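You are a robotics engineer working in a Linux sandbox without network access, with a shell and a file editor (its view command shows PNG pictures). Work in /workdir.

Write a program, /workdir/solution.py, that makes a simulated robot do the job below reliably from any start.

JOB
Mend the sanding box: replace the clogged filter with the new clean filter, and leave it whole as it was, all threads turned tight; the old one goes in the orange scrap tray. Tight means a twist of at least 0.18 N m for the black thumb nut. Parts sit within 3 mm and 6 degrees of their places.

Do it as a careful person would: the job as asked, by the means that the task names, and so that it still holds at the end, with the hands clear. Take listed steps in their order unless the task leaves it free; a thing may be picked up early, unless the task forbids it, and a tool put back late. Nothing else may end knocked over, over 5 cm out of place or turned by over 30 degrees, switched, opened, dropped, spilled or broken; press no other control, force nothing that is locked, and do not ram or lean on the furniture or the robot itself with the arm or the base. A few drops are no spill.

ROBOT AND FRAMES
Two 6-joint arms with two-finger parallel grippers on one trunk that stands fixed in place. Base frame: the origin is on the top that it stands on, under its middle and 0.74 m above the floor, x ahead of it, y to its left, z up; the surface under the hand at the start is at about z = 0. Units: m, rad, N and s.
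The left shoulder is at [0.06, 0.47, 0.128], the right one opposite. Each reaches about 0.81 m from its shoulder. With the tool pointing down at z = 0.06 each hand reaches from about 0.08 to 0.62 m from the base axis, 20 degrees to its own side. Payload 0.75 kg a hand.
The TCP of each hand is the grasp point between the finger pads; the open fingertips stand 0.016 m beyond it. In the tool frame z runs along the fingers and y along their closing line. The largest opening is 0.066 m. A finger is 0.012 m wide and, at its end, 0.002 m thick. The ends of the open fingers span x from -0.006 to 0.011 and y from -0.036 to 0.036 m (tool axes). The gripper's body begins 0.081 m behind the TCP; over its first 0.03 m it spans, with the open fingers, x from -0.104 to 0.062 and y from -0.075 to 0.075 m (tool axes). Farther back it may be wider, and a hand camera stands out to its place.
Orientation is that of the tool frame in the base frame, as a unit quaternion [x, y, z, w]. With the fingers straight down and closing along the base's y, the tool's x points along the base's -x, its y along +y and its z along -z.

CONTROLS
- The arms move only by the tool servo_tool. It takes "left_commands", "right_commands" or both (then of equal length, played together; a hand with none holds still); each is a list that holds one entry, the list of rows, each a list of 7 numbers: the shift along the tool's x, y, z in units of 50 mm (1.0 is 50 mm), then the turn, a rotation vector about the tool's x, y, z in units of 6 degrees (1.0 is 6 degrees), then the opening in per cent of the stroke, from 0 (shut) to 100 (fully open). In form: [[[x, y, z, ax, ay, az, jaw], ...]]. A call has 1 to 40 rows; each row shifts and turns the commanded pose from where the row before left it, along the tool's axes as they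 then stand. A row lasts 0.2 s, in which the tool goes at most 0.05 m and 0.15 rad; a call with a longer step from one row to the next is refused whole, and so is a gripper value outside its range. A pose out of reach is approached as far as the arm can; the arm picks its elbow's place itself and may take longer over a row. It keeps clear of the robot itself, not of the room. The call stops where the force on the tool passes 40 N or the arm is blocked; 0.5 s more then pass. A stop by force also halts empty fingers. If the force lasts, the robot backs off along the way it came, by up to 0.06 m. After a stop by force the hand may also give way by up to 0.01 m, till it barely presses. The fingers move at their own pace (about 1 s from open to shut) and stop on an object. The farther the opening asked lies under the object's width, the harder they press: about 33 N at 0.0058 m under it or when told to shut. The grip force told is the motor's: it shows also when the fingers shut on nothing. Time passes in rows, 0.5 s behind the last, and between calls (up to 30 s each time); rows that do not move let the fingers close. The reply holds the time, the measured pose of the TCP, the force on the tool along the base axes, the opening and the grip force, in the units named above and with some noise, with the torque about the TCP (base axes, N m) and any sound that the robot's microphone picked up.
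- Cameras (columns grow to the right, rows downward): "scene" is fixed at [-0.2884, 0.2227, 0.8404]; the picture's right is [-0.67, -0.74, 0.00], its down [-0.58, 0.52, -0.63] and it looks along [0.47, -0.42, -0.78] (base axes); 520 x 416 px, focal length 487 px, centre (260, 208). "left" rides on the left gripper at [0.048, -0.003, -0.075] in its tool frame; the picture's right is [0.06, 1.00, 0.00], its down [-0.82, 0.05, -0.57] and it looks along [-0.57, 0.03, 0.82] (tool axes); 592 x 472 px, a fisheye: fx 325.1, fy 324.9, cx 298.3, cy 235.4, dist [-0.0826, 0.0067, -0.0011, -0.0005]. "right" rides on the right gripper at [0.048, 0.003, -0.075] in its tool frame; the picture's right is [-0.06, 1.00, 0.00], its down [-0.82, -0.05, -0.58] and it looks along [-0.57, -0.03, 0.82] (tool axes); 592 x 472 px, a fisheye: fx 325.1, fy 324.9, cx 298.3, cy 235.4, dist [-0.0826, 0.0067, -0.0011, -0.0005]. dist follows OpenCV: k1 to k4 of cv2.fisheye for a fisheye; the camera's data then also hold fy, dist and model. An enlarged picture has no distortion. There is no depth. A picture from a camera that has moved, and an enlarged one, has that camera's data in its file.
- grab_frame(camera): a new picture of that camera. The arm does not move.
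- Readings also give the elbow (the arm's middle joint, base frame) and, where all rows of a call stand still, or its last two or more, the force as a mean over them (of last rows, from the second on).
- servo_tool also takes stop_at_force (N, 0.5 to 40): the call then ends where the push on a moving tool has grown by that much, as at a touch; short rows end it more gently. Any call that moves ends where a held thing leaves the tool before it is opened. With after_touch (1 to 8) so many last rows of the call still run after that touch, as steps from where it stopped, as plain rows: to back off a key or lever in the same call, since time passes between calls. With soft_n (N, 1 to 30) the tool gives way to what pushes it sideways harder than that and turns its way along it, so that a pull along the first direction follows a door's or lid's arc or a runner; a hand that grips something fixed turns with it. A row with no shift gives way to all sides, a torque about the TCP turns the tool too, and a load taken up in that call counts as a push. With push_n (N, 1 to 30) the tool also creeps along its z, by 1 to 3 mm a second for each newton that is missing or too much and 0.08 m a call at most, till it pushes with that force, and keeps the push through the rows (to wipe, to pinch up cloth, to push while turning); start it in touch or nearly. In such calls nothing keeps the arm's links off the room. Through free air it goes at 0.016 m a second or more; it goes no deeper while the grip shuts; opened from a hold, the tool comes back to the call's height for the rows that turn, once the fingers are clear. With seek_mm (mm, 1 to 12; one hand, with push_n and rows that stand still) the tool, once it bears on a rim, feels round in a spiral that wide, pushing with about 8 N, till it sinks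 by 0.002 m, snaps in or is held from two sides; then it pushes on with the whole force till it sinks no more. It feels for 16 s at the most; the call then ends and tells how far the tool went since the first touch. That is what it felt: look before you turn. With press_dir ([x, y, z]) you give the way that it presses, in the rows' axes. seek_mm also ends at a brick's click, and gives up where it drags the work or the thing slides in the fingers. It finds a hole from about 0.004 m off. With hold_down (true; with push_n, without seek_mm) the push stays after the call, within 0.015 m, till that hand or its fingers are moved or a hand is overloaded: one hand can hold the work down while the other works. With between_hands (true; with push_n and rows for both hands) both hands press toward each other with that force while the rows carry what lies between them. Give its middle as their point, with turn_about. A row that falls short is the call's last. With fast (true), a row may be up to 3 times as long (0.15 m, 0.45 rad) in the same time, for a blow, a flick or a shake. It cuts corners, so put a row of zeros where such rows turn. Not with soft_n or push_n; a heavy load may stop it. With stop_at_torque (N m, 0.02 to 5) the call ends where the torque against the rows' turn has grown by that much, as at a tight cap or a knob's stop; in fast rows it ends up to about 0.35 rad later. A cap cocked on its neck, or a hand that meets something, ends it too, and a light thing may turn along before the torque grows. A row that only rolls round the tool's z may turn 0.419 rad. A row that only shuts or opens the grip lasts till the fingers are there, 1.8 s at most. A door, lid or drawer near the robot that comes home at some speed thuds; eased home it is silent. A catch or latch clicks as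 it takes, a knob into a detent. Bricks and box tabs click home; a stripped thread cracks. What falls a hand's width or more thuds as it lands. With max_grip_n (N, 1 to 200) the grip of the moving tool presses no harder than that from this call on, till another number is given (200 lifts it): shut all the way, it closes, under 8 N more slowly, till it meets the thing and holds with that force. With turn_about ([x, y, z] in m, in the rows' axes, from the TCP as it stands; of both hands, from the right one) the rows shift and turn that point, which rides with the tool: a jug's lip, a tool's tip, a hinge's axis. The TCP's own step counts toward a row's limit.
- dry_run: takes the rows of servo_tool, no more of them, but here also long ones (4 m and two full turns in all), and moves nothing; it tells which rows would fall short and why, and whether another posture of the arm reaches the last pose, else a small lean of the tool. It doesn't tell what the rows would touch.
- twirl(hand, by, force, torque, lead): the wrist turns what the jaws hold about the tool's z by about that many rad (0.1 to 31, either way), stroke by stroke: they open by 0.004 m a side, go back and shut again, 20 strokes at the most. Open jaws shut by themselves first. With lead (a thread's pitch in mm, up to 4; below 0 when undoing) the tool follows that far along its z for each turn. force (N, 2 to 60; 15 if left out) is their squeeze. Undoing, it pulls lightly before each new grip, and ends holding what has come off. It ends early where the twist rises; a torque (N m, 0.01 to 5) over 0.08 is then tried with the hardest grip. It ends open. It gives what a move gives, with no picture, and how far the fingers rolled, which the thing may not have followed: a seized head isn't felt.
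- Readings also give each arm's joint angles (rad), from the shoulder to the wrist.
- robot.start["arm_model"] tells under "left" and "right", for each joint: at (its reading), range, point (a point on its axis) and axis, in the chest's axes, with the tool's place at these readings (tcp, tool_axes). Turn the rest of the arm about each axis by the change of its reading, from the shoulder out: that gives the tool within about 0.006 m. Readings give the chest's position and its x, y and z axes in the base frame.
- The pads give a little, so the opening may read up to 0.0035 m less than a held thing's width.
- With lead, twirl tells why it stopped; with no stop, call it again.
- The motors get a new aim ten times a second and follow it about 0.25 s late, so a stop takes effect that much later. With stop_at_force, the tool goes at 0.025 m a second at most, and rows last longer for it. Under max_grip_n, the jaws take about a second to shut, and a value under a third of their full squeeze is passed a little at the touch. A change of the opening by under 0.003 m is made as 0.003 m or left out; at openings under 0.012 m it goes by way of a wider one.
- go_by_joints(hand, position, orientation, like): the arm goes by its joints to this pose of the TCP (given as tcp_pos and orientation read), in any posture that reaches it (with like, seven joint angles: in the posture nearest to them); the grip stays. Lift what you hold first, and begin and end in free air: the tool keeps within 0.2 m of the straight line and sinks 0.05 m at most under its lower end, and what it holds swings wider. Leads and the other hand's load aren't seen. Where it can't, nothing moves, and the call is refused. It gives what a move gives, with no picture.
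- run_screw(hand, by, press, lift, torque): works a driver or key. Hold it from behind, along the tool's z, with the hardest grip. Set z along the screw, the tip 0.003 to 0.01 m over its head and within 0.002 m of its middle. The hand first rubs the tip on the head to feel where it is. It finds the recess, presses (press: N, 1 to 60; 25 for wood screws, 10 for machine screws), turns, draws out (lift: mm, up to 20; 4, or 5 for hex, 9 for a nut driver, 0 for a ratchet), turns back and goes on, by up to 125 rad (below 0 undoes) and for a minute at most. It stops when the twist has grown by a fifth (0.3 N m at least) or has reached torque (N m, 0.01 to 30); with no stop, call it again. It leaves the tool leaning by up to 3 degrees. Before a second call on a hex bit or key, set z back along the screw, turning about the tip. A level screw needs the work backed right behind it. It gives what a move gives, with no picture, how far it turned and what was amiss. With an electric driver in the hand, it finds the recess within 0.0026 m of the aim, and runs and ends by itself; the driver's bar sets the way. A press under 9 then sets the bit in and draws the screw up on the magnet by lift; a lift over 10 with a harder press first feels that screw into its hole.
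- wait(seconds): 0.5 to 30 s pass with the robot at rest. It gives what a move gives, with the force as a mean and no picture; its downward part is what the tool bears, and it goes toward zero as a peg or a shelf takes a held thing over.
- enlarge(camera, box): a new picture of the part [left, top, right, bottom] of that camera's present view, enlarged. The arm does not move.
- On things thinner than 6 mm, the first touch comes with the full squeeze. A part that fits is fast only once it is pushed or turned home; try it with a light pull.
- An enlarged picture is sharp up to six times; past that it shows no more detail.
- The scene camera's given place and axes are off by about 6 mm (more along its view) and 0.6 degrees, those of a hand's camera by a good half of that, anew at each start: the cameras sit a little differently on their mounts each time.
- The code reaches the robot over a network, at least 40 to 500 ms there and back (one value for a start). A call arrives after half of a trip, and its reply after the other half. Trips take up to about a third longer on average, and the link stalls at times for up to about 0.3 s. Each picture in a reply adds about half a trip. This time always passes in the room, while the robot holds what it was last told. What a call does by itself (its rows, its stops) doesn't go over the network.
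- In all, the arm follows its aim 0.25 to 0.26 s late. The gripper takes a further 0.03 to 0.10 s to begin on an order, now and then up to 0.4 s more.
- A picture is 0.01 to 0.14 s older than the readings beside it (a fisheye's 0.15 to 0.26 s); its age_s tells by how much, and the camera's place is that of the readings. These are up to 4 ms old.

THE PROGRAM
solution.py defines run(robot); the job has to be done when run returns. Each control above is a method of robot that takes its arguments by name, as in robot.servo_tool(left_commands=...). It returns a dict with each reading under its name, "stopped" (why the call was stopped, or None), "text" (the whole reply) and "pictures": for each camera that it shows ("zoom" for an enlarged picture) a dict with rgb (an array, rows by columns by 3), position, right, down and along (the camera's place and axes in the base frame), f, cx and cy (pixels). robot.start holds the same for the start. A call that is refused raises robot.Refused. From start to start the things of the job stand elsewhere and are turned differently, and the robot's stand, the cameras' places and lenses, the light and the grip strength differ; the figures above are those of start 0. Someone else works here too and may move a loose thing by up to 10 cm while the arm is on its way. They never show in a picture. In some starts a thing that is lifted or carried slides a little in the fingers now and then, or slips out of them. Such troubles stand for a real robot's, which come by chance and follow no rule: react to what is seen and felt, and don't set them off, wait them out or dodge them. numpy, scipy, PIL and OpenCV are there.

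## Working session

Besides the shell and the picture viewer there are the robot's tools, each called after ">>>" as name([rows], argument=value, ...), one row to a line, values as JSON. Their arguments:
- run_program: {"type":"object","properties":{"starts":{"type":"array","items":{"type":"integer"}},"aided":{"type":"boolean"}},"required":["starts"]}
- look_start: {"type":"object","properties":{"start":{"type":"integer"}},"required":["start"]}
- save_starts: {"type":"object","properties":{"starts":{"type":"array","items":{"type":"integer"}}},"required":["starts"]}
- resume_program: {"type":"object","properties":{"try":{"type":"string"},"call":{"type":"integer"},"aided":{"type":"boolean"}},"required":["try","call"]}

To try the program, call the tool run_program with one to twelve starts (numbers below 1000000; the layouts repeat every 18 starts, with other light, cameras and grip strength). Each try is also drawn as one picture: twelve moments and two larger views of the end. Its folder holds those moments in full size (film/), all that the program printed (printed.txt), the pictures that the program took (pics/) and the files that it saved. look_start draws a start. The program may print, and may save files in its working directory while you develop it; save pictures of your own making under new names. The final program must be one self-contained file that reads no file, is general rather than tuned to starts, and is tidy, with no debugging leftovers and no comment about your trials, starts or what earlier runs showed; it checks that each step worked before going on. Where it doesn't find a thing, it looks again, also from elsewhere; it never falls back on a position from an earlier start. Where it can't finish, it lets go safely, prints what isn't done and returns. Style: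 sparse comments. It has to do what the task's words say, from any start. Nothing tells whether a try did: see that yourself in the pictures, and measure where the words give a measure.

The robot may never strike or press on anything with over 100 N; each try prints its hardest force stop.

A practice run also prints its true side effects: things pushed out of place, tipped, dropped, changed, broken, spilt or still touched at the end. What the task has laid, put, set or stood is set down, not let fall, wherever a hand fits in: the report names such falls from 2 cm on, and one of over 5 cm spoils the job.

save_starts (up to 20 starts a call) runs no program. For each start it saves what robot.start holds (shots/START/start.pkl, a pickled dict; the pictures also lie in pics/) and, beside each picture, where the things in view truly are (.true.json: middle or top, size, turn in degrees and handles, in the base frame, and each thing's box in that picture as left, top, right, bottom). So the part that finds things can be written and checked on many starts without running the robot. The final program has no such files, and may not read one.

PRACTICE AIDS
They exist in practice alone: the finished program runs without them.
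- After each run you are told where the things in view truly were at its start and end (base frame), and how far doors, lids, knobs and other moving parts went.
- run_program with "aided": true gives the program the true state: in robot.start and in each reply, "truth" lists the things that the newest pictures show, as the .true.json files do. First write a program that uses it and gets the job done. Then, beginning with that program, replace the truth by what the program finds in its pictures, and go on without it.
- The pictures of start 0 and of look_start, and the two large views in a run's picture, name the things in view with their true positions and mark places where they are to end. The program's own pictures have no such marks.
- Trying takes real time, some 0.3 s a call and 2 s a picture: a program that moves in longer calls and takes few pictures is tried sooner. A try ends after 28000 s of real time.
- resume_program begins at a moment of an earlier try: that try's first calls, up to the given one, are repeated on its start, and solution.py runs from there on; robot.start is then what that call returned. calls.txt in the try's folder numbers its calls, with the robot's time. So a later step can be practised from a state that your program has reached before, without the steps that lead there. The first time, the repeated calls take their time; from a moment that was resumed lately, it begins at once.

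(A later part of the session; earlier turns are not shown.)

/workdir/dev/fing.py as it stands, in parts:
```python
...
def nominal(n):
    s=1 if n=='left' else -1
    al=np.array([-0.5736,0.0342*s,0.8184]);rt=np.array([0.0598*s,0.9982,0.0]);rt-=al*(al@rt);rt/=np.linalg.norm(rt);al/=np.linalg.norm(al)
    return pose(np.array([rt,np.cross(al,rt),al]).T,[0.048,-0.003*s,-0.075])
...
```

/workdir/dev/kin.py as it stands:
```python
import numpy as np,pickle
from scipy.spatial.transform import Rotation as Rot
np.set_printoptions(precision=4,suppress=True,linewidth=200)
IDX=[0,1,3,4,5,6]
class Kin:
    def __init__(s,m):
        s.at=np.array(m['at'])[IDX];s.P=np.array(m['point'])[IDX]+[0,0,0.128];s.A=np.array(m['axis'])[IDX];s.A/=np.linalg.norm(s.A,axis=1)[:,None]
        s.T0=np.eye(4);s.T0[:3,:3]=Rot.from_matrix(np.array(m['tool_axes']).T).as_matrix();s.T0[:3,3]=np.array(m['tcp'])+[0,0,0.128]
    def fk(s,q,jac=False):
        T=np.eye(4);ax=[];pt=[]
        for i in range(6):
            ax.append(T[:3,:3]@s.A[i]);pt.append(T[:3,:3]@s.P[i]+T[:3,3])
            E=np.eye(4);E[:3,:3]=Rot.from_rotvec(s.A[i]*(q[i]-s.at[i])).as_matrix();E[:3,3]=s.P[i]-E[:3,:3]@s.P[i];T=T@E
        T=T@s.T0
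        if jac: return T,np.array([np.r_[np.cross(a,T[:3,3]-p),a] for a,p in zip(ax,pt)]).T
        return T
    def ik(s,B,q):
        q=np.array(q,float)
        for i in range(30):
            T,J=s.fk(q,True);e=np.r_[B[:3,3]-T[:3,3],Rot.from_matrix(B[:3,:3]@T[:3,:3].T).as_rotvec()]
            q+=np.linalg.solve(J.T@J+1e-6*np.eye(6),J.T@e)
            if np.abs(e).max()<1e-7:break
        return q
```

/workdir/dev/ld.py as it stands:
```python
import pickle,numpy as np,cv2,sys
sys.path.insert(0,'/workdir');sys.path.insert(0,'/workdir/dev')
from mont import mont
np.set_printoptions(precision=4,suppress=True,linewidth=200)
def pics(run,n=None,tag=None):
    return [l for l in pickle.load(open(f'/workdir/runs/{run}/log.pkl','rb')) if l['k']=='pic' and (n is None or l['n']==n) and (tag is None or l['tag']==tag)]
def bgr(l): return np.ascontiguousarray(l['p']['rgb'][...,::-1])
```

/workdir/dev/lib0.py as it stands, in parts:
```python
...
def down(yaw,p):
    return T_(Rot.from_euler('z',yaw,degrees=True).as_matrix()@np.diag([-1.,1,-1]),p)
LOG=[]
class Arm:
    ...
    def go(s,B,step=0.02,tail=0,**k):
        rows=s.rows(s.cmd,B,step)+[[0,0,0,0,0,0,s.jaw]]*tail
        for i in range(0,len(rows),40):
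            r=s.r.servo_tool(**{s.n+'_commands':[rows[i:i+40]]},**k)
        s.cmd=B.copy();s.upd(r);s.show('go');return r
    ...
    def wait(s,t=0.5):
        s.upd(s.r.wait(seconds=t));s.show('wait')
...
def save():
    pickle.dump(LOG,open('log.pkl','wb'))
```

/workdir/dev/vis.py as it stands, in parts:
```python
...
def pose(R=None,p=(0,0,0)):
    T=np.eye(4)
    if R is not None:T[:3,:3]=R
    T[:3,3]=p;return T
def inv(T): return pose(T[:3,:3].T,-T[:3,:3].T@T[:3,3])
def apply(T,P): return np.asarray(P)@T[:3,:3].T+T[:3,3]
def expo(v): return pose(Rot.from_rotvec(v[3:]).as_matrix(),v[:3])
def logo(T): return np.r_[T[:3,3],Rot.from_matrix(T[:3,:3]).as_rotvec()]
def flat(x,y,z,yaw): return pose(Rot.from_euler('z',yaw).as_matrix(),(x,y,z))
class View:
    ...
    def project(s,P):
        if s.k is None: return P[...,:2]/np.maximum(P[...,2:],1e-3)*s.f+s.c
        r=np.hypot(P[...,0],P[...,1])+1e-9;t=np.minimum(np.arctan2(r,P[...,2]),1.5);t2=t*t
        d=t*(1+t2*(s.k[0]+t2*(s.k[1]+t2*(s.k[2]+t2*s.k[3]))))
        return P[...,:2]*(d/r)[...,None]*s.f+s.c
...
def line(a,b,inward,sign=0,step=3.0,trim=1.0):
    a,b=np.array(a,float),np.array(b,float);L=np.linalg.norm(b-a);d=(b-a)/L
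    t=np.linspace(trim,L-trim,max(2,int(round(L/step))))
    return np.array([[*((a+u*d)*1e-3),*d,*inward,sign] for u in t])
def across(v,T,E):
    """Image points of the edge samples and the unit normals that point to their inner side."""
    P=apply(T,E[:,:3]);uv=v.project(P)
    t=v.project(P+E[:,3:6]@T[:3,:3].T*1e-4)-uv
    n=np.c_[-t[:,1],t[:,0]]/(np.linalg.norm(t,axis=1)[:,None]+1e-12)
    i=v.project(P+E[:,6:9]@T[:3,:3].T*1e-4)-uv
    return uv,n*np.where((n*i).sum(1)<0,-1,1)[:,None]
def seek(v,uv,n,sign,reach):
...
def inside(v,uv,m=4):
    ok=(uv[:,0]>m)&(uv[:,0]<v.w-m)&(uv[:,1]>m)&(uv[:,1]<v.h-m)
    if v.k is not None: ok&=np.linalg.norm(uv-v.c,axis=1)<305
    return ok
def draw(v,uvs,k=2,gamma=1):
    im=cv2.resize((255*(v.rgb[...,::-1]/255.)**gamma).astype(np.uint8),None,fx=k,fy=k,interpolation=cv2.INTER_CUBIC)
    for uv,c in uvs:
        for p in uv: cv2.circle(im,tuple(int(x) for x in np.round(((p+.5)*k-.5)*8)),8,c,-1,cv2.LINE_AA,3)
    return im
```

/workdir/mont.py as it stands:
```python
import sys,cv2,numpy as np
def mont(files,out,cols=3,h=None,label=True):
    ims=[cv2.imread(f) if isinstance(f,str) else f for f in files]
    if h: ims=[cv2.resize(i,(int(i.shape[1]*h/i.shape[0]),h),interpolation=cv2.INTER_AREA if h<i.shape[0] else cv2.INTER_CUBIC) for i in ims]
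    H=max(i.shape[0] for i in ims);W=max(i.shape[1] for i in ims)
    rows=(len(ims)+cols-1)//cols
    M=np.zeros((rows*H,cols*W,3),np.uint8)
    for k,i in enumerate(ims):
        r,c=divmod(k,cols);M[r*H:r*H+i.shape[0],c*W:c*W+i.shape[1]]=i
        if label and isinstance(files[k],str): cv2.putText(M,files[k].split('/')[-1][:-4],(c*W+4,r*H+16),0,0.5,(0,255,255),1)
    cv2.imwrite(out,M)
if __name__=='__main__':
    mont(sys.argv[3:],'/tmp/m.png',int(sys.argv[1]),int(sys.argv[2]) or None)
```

View /tmp/m.png

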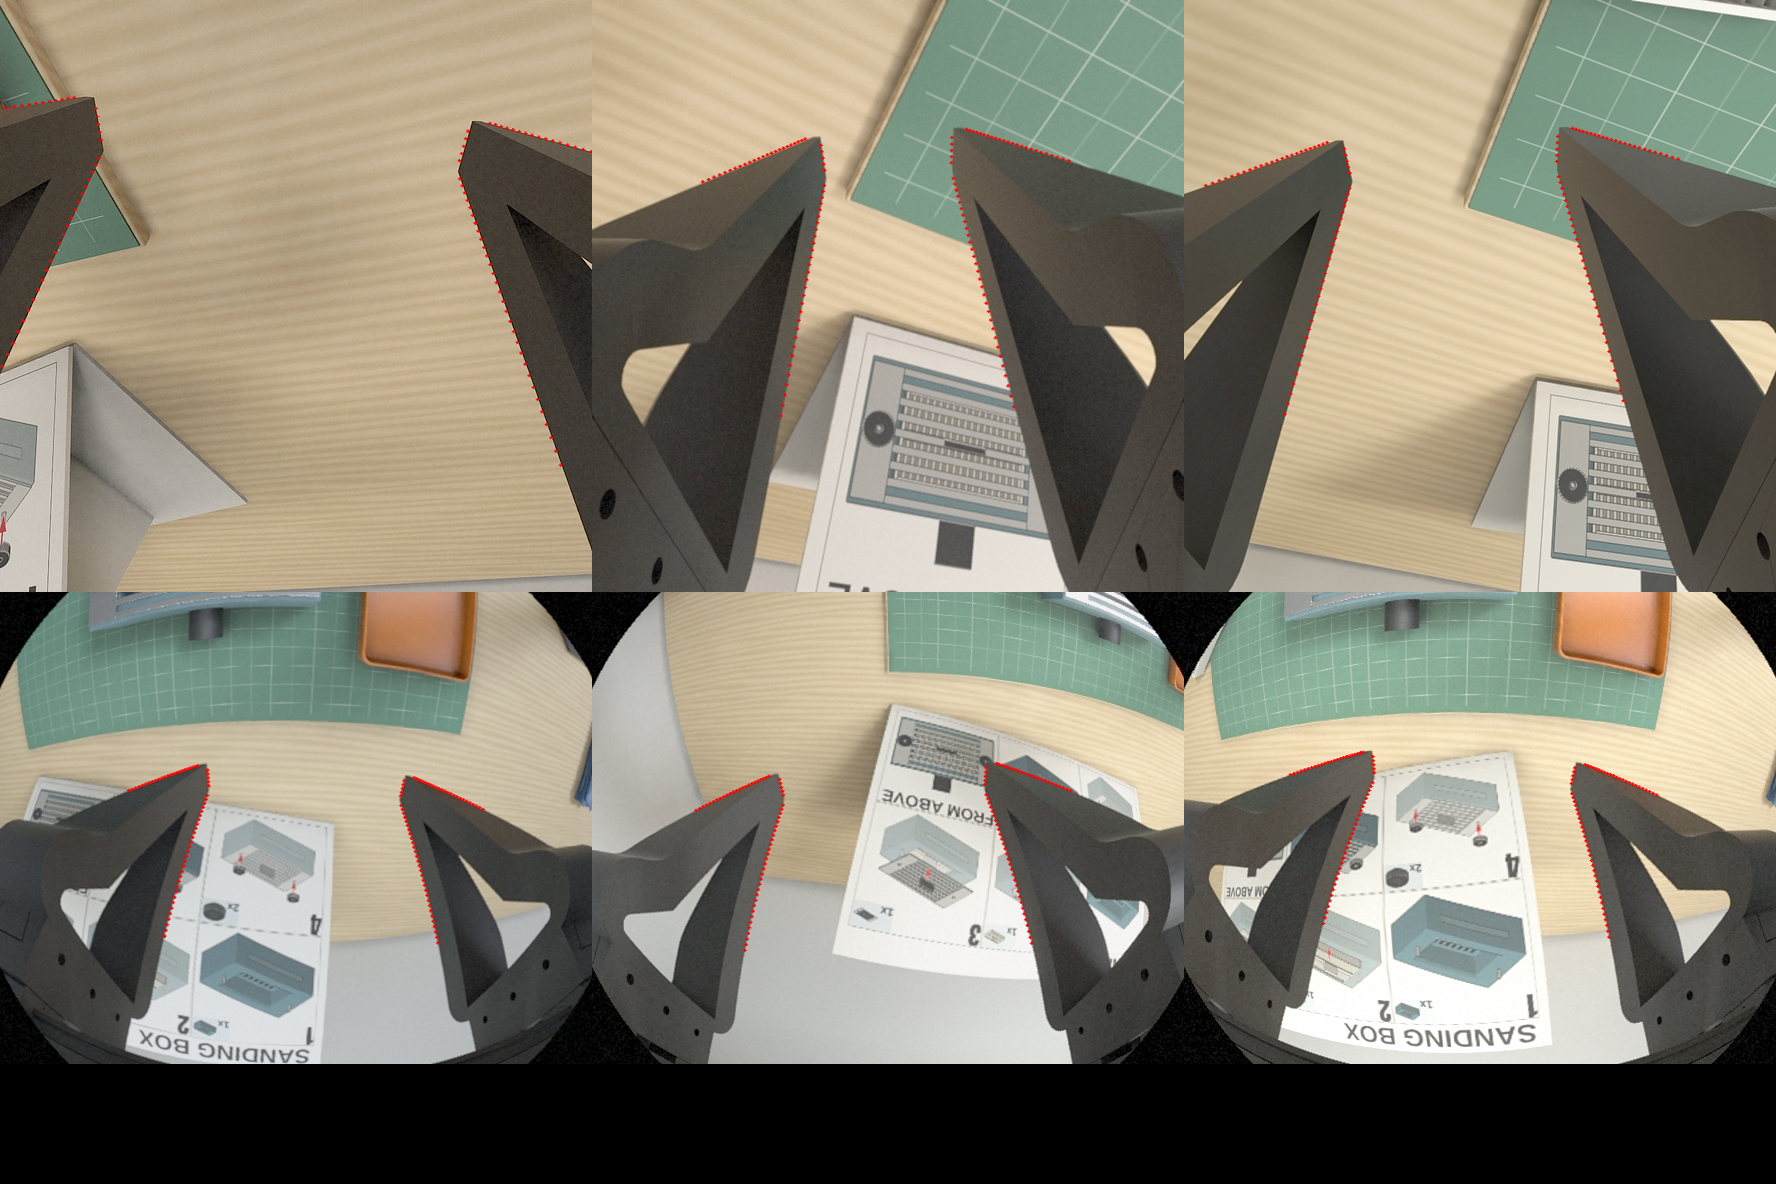

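```bash
cd /workdir; cat >> dev/vis.py <<'E'
def ring(c,r,sign,n=28):
    a=np.arange(n)*2*np.pi/n;u=np.c_[np.cos(a),np.sin(a),0*a]
    return np.c_[(np.array(c)+r*u)*1e-3,-u[:,1],u[:,0],0*a,-u,np.full(n,sign)]
def rect(x,y,z,sign=0,step=3.0,out=1,trim=1.5):
    return np.vstack([line((-x,s*y,z),(x,s*y,z),(0,-s*out,0),sign,step,trim) for s in (1,-1)]+[line((s*x,-y,z),(s*x,y,z),(-s*out,0,0),sign,step,trim) for s in (1,-1)])
def block(x0,x1,y0,y1,z0,z1): return np.array([[x0,y0,z0],[x1,y1,z1]])*1e-3
def hidden(P,eye,solids,margin=0.0):
    """Which of the points lie behind one of the blocks, seen from the eye."""
    if len(solids)==0: return np.zeros(len(P),bool)
    S=np.asarray(solids);d=eye-P;d=np.where(np.abs(d)<1e-9,1e-9,d)[:,None]
    a,b=(S[:,0]-margin-P[:,None])/d,(S[:,1]+margin-P[:,None])/d
    t0,t1=np.minimum(a,b).max(2),np.maximum(a,b).min(2)
    return ((t1>np.maximum(t0,0)+0.004)&(t0<1)).any(1)
def finger_mask(v,M,op):
    m=np.zeros((v.h,v.w),np.uint8);h=op*500
    for s in (1,-1):
        for pts in ([(8.7,0,16),(-1.1,0,16),(8.7,2.1,16),(-32,8.6,-68),(19,24,-34),(19,5,-34),(-32,40,-68)],
                    [(21,5,-30),(21,45,-30),(-32,8.6,-68),(-32,60,-68),(21,5,-68),(21,70,-68)]):
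            P=np.array([(x,s*(h+y),z) for x,y,z in pts])*1e-3
            for i in range(len(P)):
                for j in range(i):
                    for k in range(j):
                        t=np.linspace(0,1,6)[:,None]
                        Q=np.vstack([P[a]+(P[b]-P[a])*t for a,b in ((i,j),(j,k),(k,i))])
                        cv2.fillPoly(m,[np.round(v.project(apply(inv(M),Q))).astype(np.int32)],1)
    return cv2.dilate(m,np.ones((9,9),np.uint8))
def usable(v,T,E,solids,others=()):
    uv,n=across(v,T,E);ok=inside(v,uv)&(apply(T,E[:,:3])[:,2]>0.01)
    if getattr(v,'mask',None) is not None:
        ij=np.clip(uv,0,[v.w-1,v.h-1]).astype(int);ok&=v.mask[ij[:,1],ij[:,0]]==0
    ok&=~hidden(E[:,:3],inv(T)[:3,3],solids,-0.0002)
    for U,S in others: ok&=~hidden(apply(inv(U)@T,E[:,:3]),inv(U)[:3,3],S,0.0015)
    return uv,n,ok
def fit(v,E,solids,T0,sigma,A=None,reaches=(8,6,4,3,2,2),start=None,others=()):
    A=T0 if A is None else A;Ai=inv(A);T=T0 if start is None else start;sigma=np.asarray(sigma,float)
    for reach in reaches:
        uv,n,ok=usable(v,T,E,solids,others)
        if ok.sum()<12: return T,0,0
        e,uv,n=E[ok],uv[ok],n[ok];off,st=seek(v,uv,n,e[:,9],reach);w0=st**2/(st**2+36)
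        P=apply(T,e[:,:3]);g=np.stack([((v.project(P+d*1e-5)-uv)*n).sum(1)/1e-5 for d in A[:3,:3].T],1)
        J=np.c_[g,np.cross(apply(Ai,P),g)];x0=logo(Ai@T@inv(T0)@A);dx=np.zeros(6)
        for c in (reach/2,reach/3,reach/5):
            r=off-J@dx;w=w0/(1+(r/c)**2)**1.5/max(1,reach/2)**2
            dx=np.linalg.solve(J.T@(J*w[:,None])+np.diag(sigma**-2.),J.T@(w*off)-x0/sigma**2)
        T=A@expo(dx)@Ai@T
    r=off-J@dx
    v.dbg=(uv,uv+n*off[:,None],w0*np.exp(-r**2/1.0))
    return T,float((w0*np.exp(-r**2/1.0)).mean()),int(ok.sum())
E
cat > dev/boxfit.py <<'E'
from fing import *
g,XF=pickle.load(open('/workdir/dev/fing.pkl','rb'))
def grille(w=3,xe=64,z=0):
    E=[]
    for k in range(-4,5):
        for s in (1,-1): E.append(line((-xe,k*12.25+s*w,z),(xe,k*12.25+s*w,z),(0,-s,0),1,6,3))
    for s in (1,-1):
        for k in range(-4,4): E.append(line((s*xe,k*12.25+3,z),(s*xe,k*12.25+9.25,z),(s,0,0),1,2,1.5))
        E.append(line((s*92,-52,z),(s*92,52,z),(-s,0,0),0,3))
        for t in (1,-1): E.append(line((s*xe,t*52,z),(s*92,t*52,z),(0,-t,0),0,4))
    return np.vstack(E)
E=np.vstack([grille(),ring((78,0,15),13.8,0),ring((-78,0,15),13.8,0)])
S=[block(-20,20,-3,3,0,18)]+[block(s*78-a,s*78+a,-b,b,0,15) for s in (1,-1) for a,b in ((13,5),(5,13),(10,10))]
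W=flat(0.16,-0.045,0.087,-np.pi/2)
if __name__=='__main__':
  rng=np.random.default_rng(0);ims=[];k=0;OUT=[]
  for r in ('005_start0','005_start4','005_start14'):
    for n in ('left','right'):
        M=nominal(n)@expo(XF[k]);k+=1;D=np.zeros(6)
        for l in pics(r,n):
            if l['tag'] not in('box','boxz','nut','box0','box0z'):continue
            v=View(l['p'])
            if v.k is None: v.c=v.c+[.77,.66]
            v.mask=finger_mask(v,M,l['op']);Tr=v.read@inv(nominal(n));best=None
            for t in range(150 if l['tag']=='box' else 25):
                d=D+rng.normal(size=6)*np.array([.004,.004,.004,.04,.04,.04])*(1 if l['tag']=='box' else .3)
                Tt=pose(Rot.from_rotvec(d[3:]).as_matrix()@Tr[:3,:3],Tr[:3,3]+d[:3])
                o=fit(v,E,S,inv(Tt@M)@W,[.02]*3+[.1]*3,reaches=(14,10,8,6,4,3,2,2))
                if best is None or o[1]*o[2]>best[1]*best[2]:best=o
            best=fit(v,E,S,best[0],[.02]*3+[.1]*3,reaches=(2,2,2))
            Tt=W@inv(best[0])@inv(M);D=np.r_[Tt[:3,3]-Tr[:3,3],Rot.from_matrix(Tt[:3,:3]@Tr[:3,:3].T).as_rotvec()]
            print(r[4:],n[0],l['tag'].ljust(6),'%.2f %d'%best[1:],(D[:3]*1e3).round(1),np.degrees(D[3:]).round(2),'tool',np.degrees(Tr[:3,:3].T@D[3:]).round(2))
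            OUT.append((r,n,l['tag'],l['q'],Tr,Tt))
            if r=='005_start0' and n=='left' or r=='005_start14' and n=='right':
                v.rgb=v.rgb.copy();v.rgb[v.mask>0,2]=120;q=v.dbg[2];ims.append(draw(v,[(v.dbg[0][q>.4],(0,255,0)),(v.dbg[0][q<=.4],(0,0,255))],1))
  mont([ims[i] for i in (0,2,4,6,11,16)],'/tmp/m.png',3);pickle.dump(OUT,open('/workdir/dev/err.pkl','wb'))
E
cd dev; time python3 boxfit.py
```

```text
start0 l box    0.74 533 [1.6 4.8 9.2] [-0.25  3.42  1.29] tool [ 3.41  0.01 -1.32]
start0 l boxz   0.79 562 [1.2 3.5 8. ] [0.31 3.28 1.19] tool [ 3.23  0.55 -1.22]
start0 l nut    0.70 545 [-1.8  3.8  5.5] [-0.49  3.78  3.25] tool [ 3.86 -0.24 -3.19]
start0 l nut    0.74 427 [-2.1  3.9  5.4] [-0.65  3.59  3.26] tool [ 3.4   1.43 -3.22]
start0 l nut    0.71 294 [-2.1  3.8  5.7] [-0.51  3.52  3.26] tool [ 2.05  2.96 -3.22]
start0 l nut    0.77 393 [-1.4  3.8  6.2] [-0.52  3.86  3.29] tool [ 0.29  3.94 -3.22]
start0 l nut    0.82 296 [-2.1  3.6  6. ] [-0.27  3.29  3.33] tool [-1.63  2.93 -3.28]
start0 l box0   0.82 554 [-0.9  4.2  6.5] [-0.27  3.48  2.22] tool [ 0.03  3.47 -2.26]
start0 l box0z  0.83 551 [-1.   4.3  6.8] [-0.22  3.42  2.24] tool [-0.01  3.4  -2.28]
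start0 r box    0.83 505 [-3.5  6.1  2.5] [ 1.73 -0.    3.18] tool [ 0.01 -1.79 -3.15]
start0 r boxz   0.83 523 [-4.1  6.6  2.7] [ 1.61 -0.24  3.23] tool [ 0.24 -1.67 -3.2 ]
start0 r nut    0.82 544 [-4.2  5.6  1.8] [ 2.04 -0.24  3.22] tool [ 0.33 -2.07 -3.19]
start0 r nut    0.80 452 [-3.5  5.6  1.9] [ 2.1  -0.02  3.2 ] tool [-0.95 -1.92 -3.17]
start0 r nut    0.84 349 [-3.4  5.6  1.8] [2.33 0.1  3.2 ] tool [-2.05 -1.19 -3.17]
start0 r nut    0.84 446 [-3.7  5.6  1.6] [ 2.03 -0.2   3.14] tool [-2.06 -0.3  -3.11]
start0 r nut    0.83 443 [-3.3  5.6  2. ] [ 1.87 -0.08  3.12] tool [-1.74  0.8  -3.09]
start0 r box0   0.79 556 [-4.   5.1  1.9] [ 2.12 -0.47  3.21] tool [-2.17 -0.49 -3.17]
start0 r box0z  0.84 557 [-4.4  5.6  2.2] [ 1.99 -0.65  3.19] tool [-2.04 -0.67 -3.15]
start4 l box    0.74 562 [0.7 2.4 0.9] [ 1.28 -0.19  3.43] tool [-0.3   1.31 -3.42]
start4 l boxz   0.80 562 [0.7 1.9 1.2] [ 1.41 -0.21  3.39] tool [-0.32  1.44 -3.37]
start4 l nut    0.71 529 [1.8 2.7 1.3] [ 0.93 -0.14  3.12] tool [-0.11  0.95 -3.12]
start4 l nut    0.75 349 [1.3 3.  1.2] [ 0.82 -0.21  3.07] tool [-0.58  0.63 -3.06]
start4 l nut    0.73 297 [1.1 2.8 1.7] [ 0.89 -0.27  3.1 ] tool [-0.91  0.23 -3.1 ]
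start4 l nut    0.78 436 [1.  2.2 1.9] [ 0.98 -0.13  3.13] tool [-1.   -0.13 -3.13]
start4 l nut    0.85 339 [1.2 1.5 1.8] [ 0.99 -0.37  3.1 ] tool [-0.68 -0.82 -3.1 ]
start4 l box0   0.82 561 [0.5 1.7 1.4] [ 0.91 -0.5   3.21] tool [-0.92 -0.57 -3.19]
start4 l box0z  0.84 560 [0.3 1.3 1.9] [ 1.1  -0.63  3.24] tool [-1.11 -0.71 -3.23]
start4 r box    0.79 511 [-3.8  3.7  2.7] [0.39 0.62 4.16] tool [-0.6  -0.44 -4.16]
start4 r boxz   0.81 562 [-3.5  3.2  2.7] [0.54 0.65 4.25] tool [-0.63 -0.59 -4.25]
start4 r nut    0.79 539 [-3.7  2.2  2.1] [1.07 0.58 3.94] tool [-0.46 -1.1  -3.95]
start4 r nut    0.77 459 [-3.2  2.3  2. ] [1.26 0.85 3.89] tool [-1.27 -0.76 -3.91]
start4 r nut    0.78 328 [-2.9  2.3  1.9] [1.31 0.97 3.8 ] tool [-1.59  0.08 -3.82]
start4 r nut    0.78 416 [-3.   2.4  2.1] [1.12 0.82 3.86] tool [-1.16  0.7  -3.87]
start4 r nut    0.78 459 [-2.8  2.6  2.4] [0.99 0.83 3.78] tool [-0.52  1.13 -3.8 ]
start4 r box0   0.74 545 [-3.6  3.2  2.4] [0.77 0.31 4.08] tool [-0.81  0.31 -4.07]
start4 r box0z  0.82 547 [-3.8  3.2  2.6] [0.83 0.19 4.07] tool [-0.88  0.18 -4.06]
start14 l box    0.75 527 [-3.5 -5.1  4.9] [-1.46  0.56  0.92] tool [ 0.65 -1.41 -0.94]
start14 l boxz   0.78 562 [-4.  -6.3  5.1] [-1.09  0.4   0.88] tool [ 0.47 -1.05 -0.89]
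start14 l nut    0.68 539 [-4.3 -4.4  3.2] [-1.78  0.67  1.16] tool [ 0.8  -1.72 -1.16]
start14 l nut    0.77 415 [-4.  -4.3  3.2] [-1.87  0.59  1.11] tool [ 1.53 -1.23 -1.11]
start14 l nut    0.75 321 [-4.3 -4.5  3.4] [-1.81  0.37  1.13] tool [ 1.79 -0.46 -1.13]
start14 l nut    0.78 442 [-4.  -4.5  4.2] [-1.68  0.57  1.21] tool [ 1.64  0.68 -1.2 ]
start14 l nut    0.84 382 [-4.2 -4.5  3.9] [-1.73  0.24  1.19] tool [ 1.3   1.17 -1.19]
start14 l box0   0.82 561 [-3.7 -4.8  4. ] [-1.53  0.26  1.05] tool [ 1.5   0.35 -1.06]
start14 l box0z  0.82 561 [-4.5 -4.6  4.2] [-1.57 -0.01  1.05] tool [ 1.56  0.08 -1.07]
start14 r box    0.81 551 [ 4.2 -2.9  3. ] [-1.53 -1.46 -3.07] tool [1.46 1.54 3.07]
start14 r boxz   0.83 562 [ 3.7 -2.8  3.2] [-1.62 -1.66 -3.05] tool [1.66 1.63 3.04]
start14 r nut    0.83 529 [ 4.8 -3.4  3.1] [-1.52 -1.51 -2.26] tool [1.45 1.52 2.31]
start14 r nut    0.80 359 [ 4.6 -3.1  3.1] [-1.45 -1.42 -2.3 ] tool [1.89 0.59 2.34]
start14 r nut    0.84 306 [ 4.7 -2.8  2.7] [-1.22 -1.13 -2.31] tool [ 1.6  -0.3   2.34]
start14 r nut    0.84 448 [ 4.3 -1.9  3.2] [-1.55 -1.56 -2.37] tool [ 1.56 -1.49  2.4 ]
start14 r nut    0.82 379 [ 4.8 -1.8  2.8] [-1.44 -1.48 -2.28] tool [ 0.55 -1.95  2.31]
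start14 r box0   0.82 559 [ 3.4 -2.1  2.9] [-1.49 -1.86 -2.86] tool [ 1.51 -1.86  2.85]
start14 r box0z  0.84 559 [ 3.1 -1.7  3. ] [-1.54 -1.99 -2.81] tool [ 1.55 -1.99  2.8 ]
real	0m43.810s
user	0m43.621s
sys	0m0.133s
```

View /tmp/m.png

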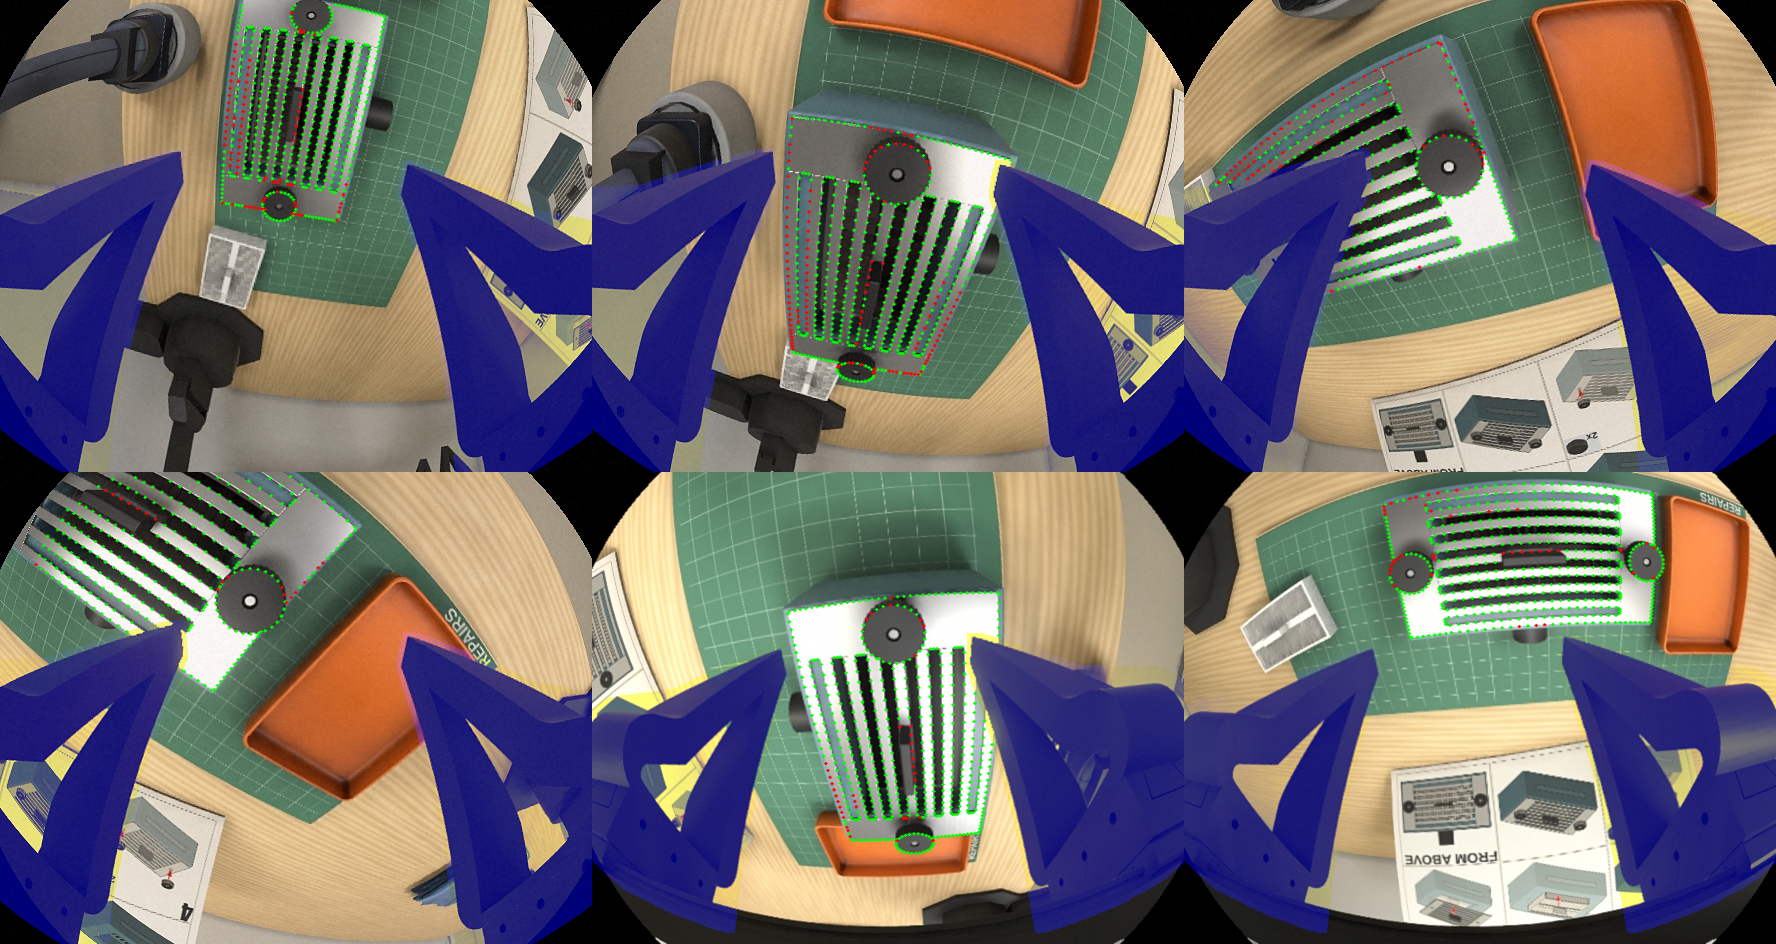

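```bash
cd /workdir; cat > dev/e3.py <<'E'
def run(robot):
    Arm.show=lambda s,t:LOG.append(dict(k='mv',n=s.n,cmd=s.cmd.copy(),T=s.T.copy(),q=s.last[s.n+'_joint angles'],F=s.last[s.n+'_wrist_force'],tag=getattr(s,'tag','')))
    for n,s in (('left',1),('right',-1)):
        A=Arm(robot,n);K=Kin(robot.start['arm_model'][n])
        A.go(down(0,[0.22,0.2*s,0.25]))
        A.go(down(-90*s,[0.16,-0.045+0.078*s,0.17]),tail=3)
        q0=K.ik(A.cmd,np.array(A.last[n+'_joint angles'])[IDX]);A.tag='sweep'
        seq=list(range(0,40,4))+list(range(40,-40,-4))+list(range(-40,40,4))+list(range(40,0,-2))
        for d in seq: A.go(K.fk(q0+d*1e-3*np.array([.5,1,-1,1,1,1])))
        A.tag='wait'
        for i in range(4):A.wait(2)
        A.tag=''
        A.go(down(0,[0.27,0.30*s,0.26]))
    save();pickle.dump(robot.start['arm_model'],open('am.pkl','wb'))
E
cat dev/lib0.py dev/kin.py dev/e3.py > solution.py
```

```text
(no output)
```

>>> run_program(starts=[0,14])

```text
start 0: the program ran to its end; ended at 156 s after 154 calls; force stops 0; side effects: none; picture: runs/006_start0/film.png
truly, at the start (base frame, m): clean filter middle [0.106, -0.282, 0.03], turned -99.0 degrees; slatted grille middle [0.16, -0.045, 0.095], turned -90.0 degrees; black thumb nut middle [0.16, 0.033, 0.094], turned -90.0 degrees; black thumb nut middle [0.16, -0.123, 0.094], turned -90.0 degrees; clogged filter middle [0.16, -0.045, 0.062], turned -90.0 degrees; scrap tray top [0.185, 0.155, 0.014], turned -90.0 degrees; sanding box middle [0.175, -0.045, 0.056], turned -90.0 degrees; repair board middle [0.21, -0.045, 0.005], turned -90.0 degrees; orange scrap tray middle [0.185, 0.155, 0.023], turned -90.0 degrees; sanding box leaflet middle [0.532, -0.03, 0.133], turned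 -78.0 degrees
truly, at the end (base frame, m): clean filter middle [0.106, -0.282, 0.03], turned -99.0 degrees; slatted grille middle [0.16, -0.045, 0.095], turned -90.0 degrees; black thumb nut middle [0.16, 0.033, 0.094], turned -90.0 degrees; black thumb nut middle [0.16, -0.123, 0.094], turned -90.0 degrees; clogged filter middle [0.16, -0.045, 0.062], turned -90.0 degrees; scrap tray top [0.185, 0.155, 0.014], turned -90.0 degrees; orange scrap tray middle [0.185, 0.155, 0.023], turned -90.0 degrees; sanding box middle [0.175, -0.045, 0.056], turned -90.0 degrees; repair board middle [0.21, -0.045, 0.005], turned -90.0 degrees; sanding box leaflet middle [0.532, -0.03, 0.133], turned -78.0 degrees; folded blue t-shirt middle [0.31, 0.653, 0.031], turned -89.0 degrees; folded blue t-shirt middle [0.313, 0.657, 0.01], turned -91.0 degrees

start 14: the program ran to its end; ended at 177 s after 154 calls; force stops 0; side effects: none; picture: runs/006_start14/film.png
truly, at the start (base frame, m): clean filter middle [0.199, -0.305, 0.03], turned -78.0 degrees; slatted grille middle [0.16, -0.045, 0.095], turned -90.0 degrees; black thumb nut middle [0.16, 0.033, 0.094], turned -90.0 degrees; black thumb nut middle [0.16, -0.123, 0.094], turned -90.0 degrees; clogged filter middle [0.16, -0.045, 0.062], turned -90.0 degrees; scrap tray top [0.185, 0.155, 0.014], turned -90.0 degrees; sanding box leaflet middle [0.512, -0.023, 0.133], turned -83.0 degrees; sanding box middle [0.175, -0.045, 0.056], turned -90.0 degrees; orange scrap tray middle [0.185, 0.155, 0.023], turned -90.0 degrees; repair board middle [0.21, -0.045, 0.005], turned -90.0 degrees
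truly, at the end (base frame, m): clean filter middle [0.199, -0.305, 0.03], turned -78.0 degrees; slatted grille middle [0.16, -0.045, 0.095], turned -90.0 degrees; black thumb nut middle [0.16, 0.033, 0.094], turned -90.0 degrees; black thumb nut middle [0.16, -0.123, 0.094], turned -90.0 degrees; clogged filter middle [0.16, -0.045, 0.062], turned -90.0 degrees; scrap tray top [0.185, 0.155, 0.014], turned -90.0 degrees; orange scrap tray middle [0.185, 0.155, 0.023], turned -90.0 degrees; sanding box middle [0.175, -0.045, 0.056], turned -90.0 degrees; repair board middle [0.21, -0.045, 0.005], turned -90.0 degrees; sanding box leaflet middle [0.512, -0.023, 0.133], turned -83.0 degrees; folded blue t-shirt middle [0.31, 0.653, 0.031], turned -89.0 degrees; folded blue t-shirt middle [0.313, 0.657, 0.01], turned -91.0 degrees
```

```bash
cd /workdir/dev; python3 -c "import matplotlib" ; cat > plot.py <<'E'
import numpy as np,cv2
def plot(series,w=300,h=220,title='',xy=False):
    im=np.full((h,w,3),255,np.uint8);cols=[(0,0,255),(0,160,0),(255,0,0),(0,0,0),(200,0,200),(0,150,200)]
    X=np.concatenate([s[0] for s in series]);Y=np.concatenate([s[1] for s in series])
    x0,x1,y0,y1=X.min(),X.max()+1e-9,Y.min(),Y.max()+1e-9
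    f=lambda x,y:(int(10+(x-x0)/(x1-x0)*(w-20)),int(h-10-(y-y0)/(y1-y0)*(h-30)))
    if y0<0<y1:cv2.line(im,f(x0,0),f(x1,0),(200,200,200))
    for s,c in zip(series,cols):
        p=[f(*q) for q in zip(*s)]
        for a,b in zip(p,p[1:]):cv2.line(im,a,b,c,1,cv2.LINE_AA);cv2.circle(im,b,2,c,-1)
    cv2.putText(im,'%s y %.1f..%.1f'%(title,y0,y1),(3,13),0,.45,(0,0,0));return im
E
python3 - <<'E'
from ld import *
from kin import *
from plot import *
ims=[]
for r in ('006_start0','006_start14'):
  for n in ('left','right'):
    K=Kin(pickle.load(open(f'/workdir/runs/{r}/am.pkl','rb'))[n])
    L=[l for l in pickle.load(open(f'/workdir/runs/{r}/log.pkl','rb')) if l['n']==n and l['tag']]
    q=np.array([l['q'] for l in L])[:,IDX];qc=np.array([K.ik(l['cmd'],x) for l,x in zip(L,q)])
    ims+=[plot([(qc[:,j]*1e3,(q-qc)[:,j]*1e3)],title=n[0]+' j%d'%j) for j in range(6)]
mont(ims,'/tmp/m.png',6)
E
```

```text
Traceback (most recent call last):
  File "<string>", line 1, in <module>
    import matplotlib
ModuleNotFoundError: No module named 'matplotlib'
```

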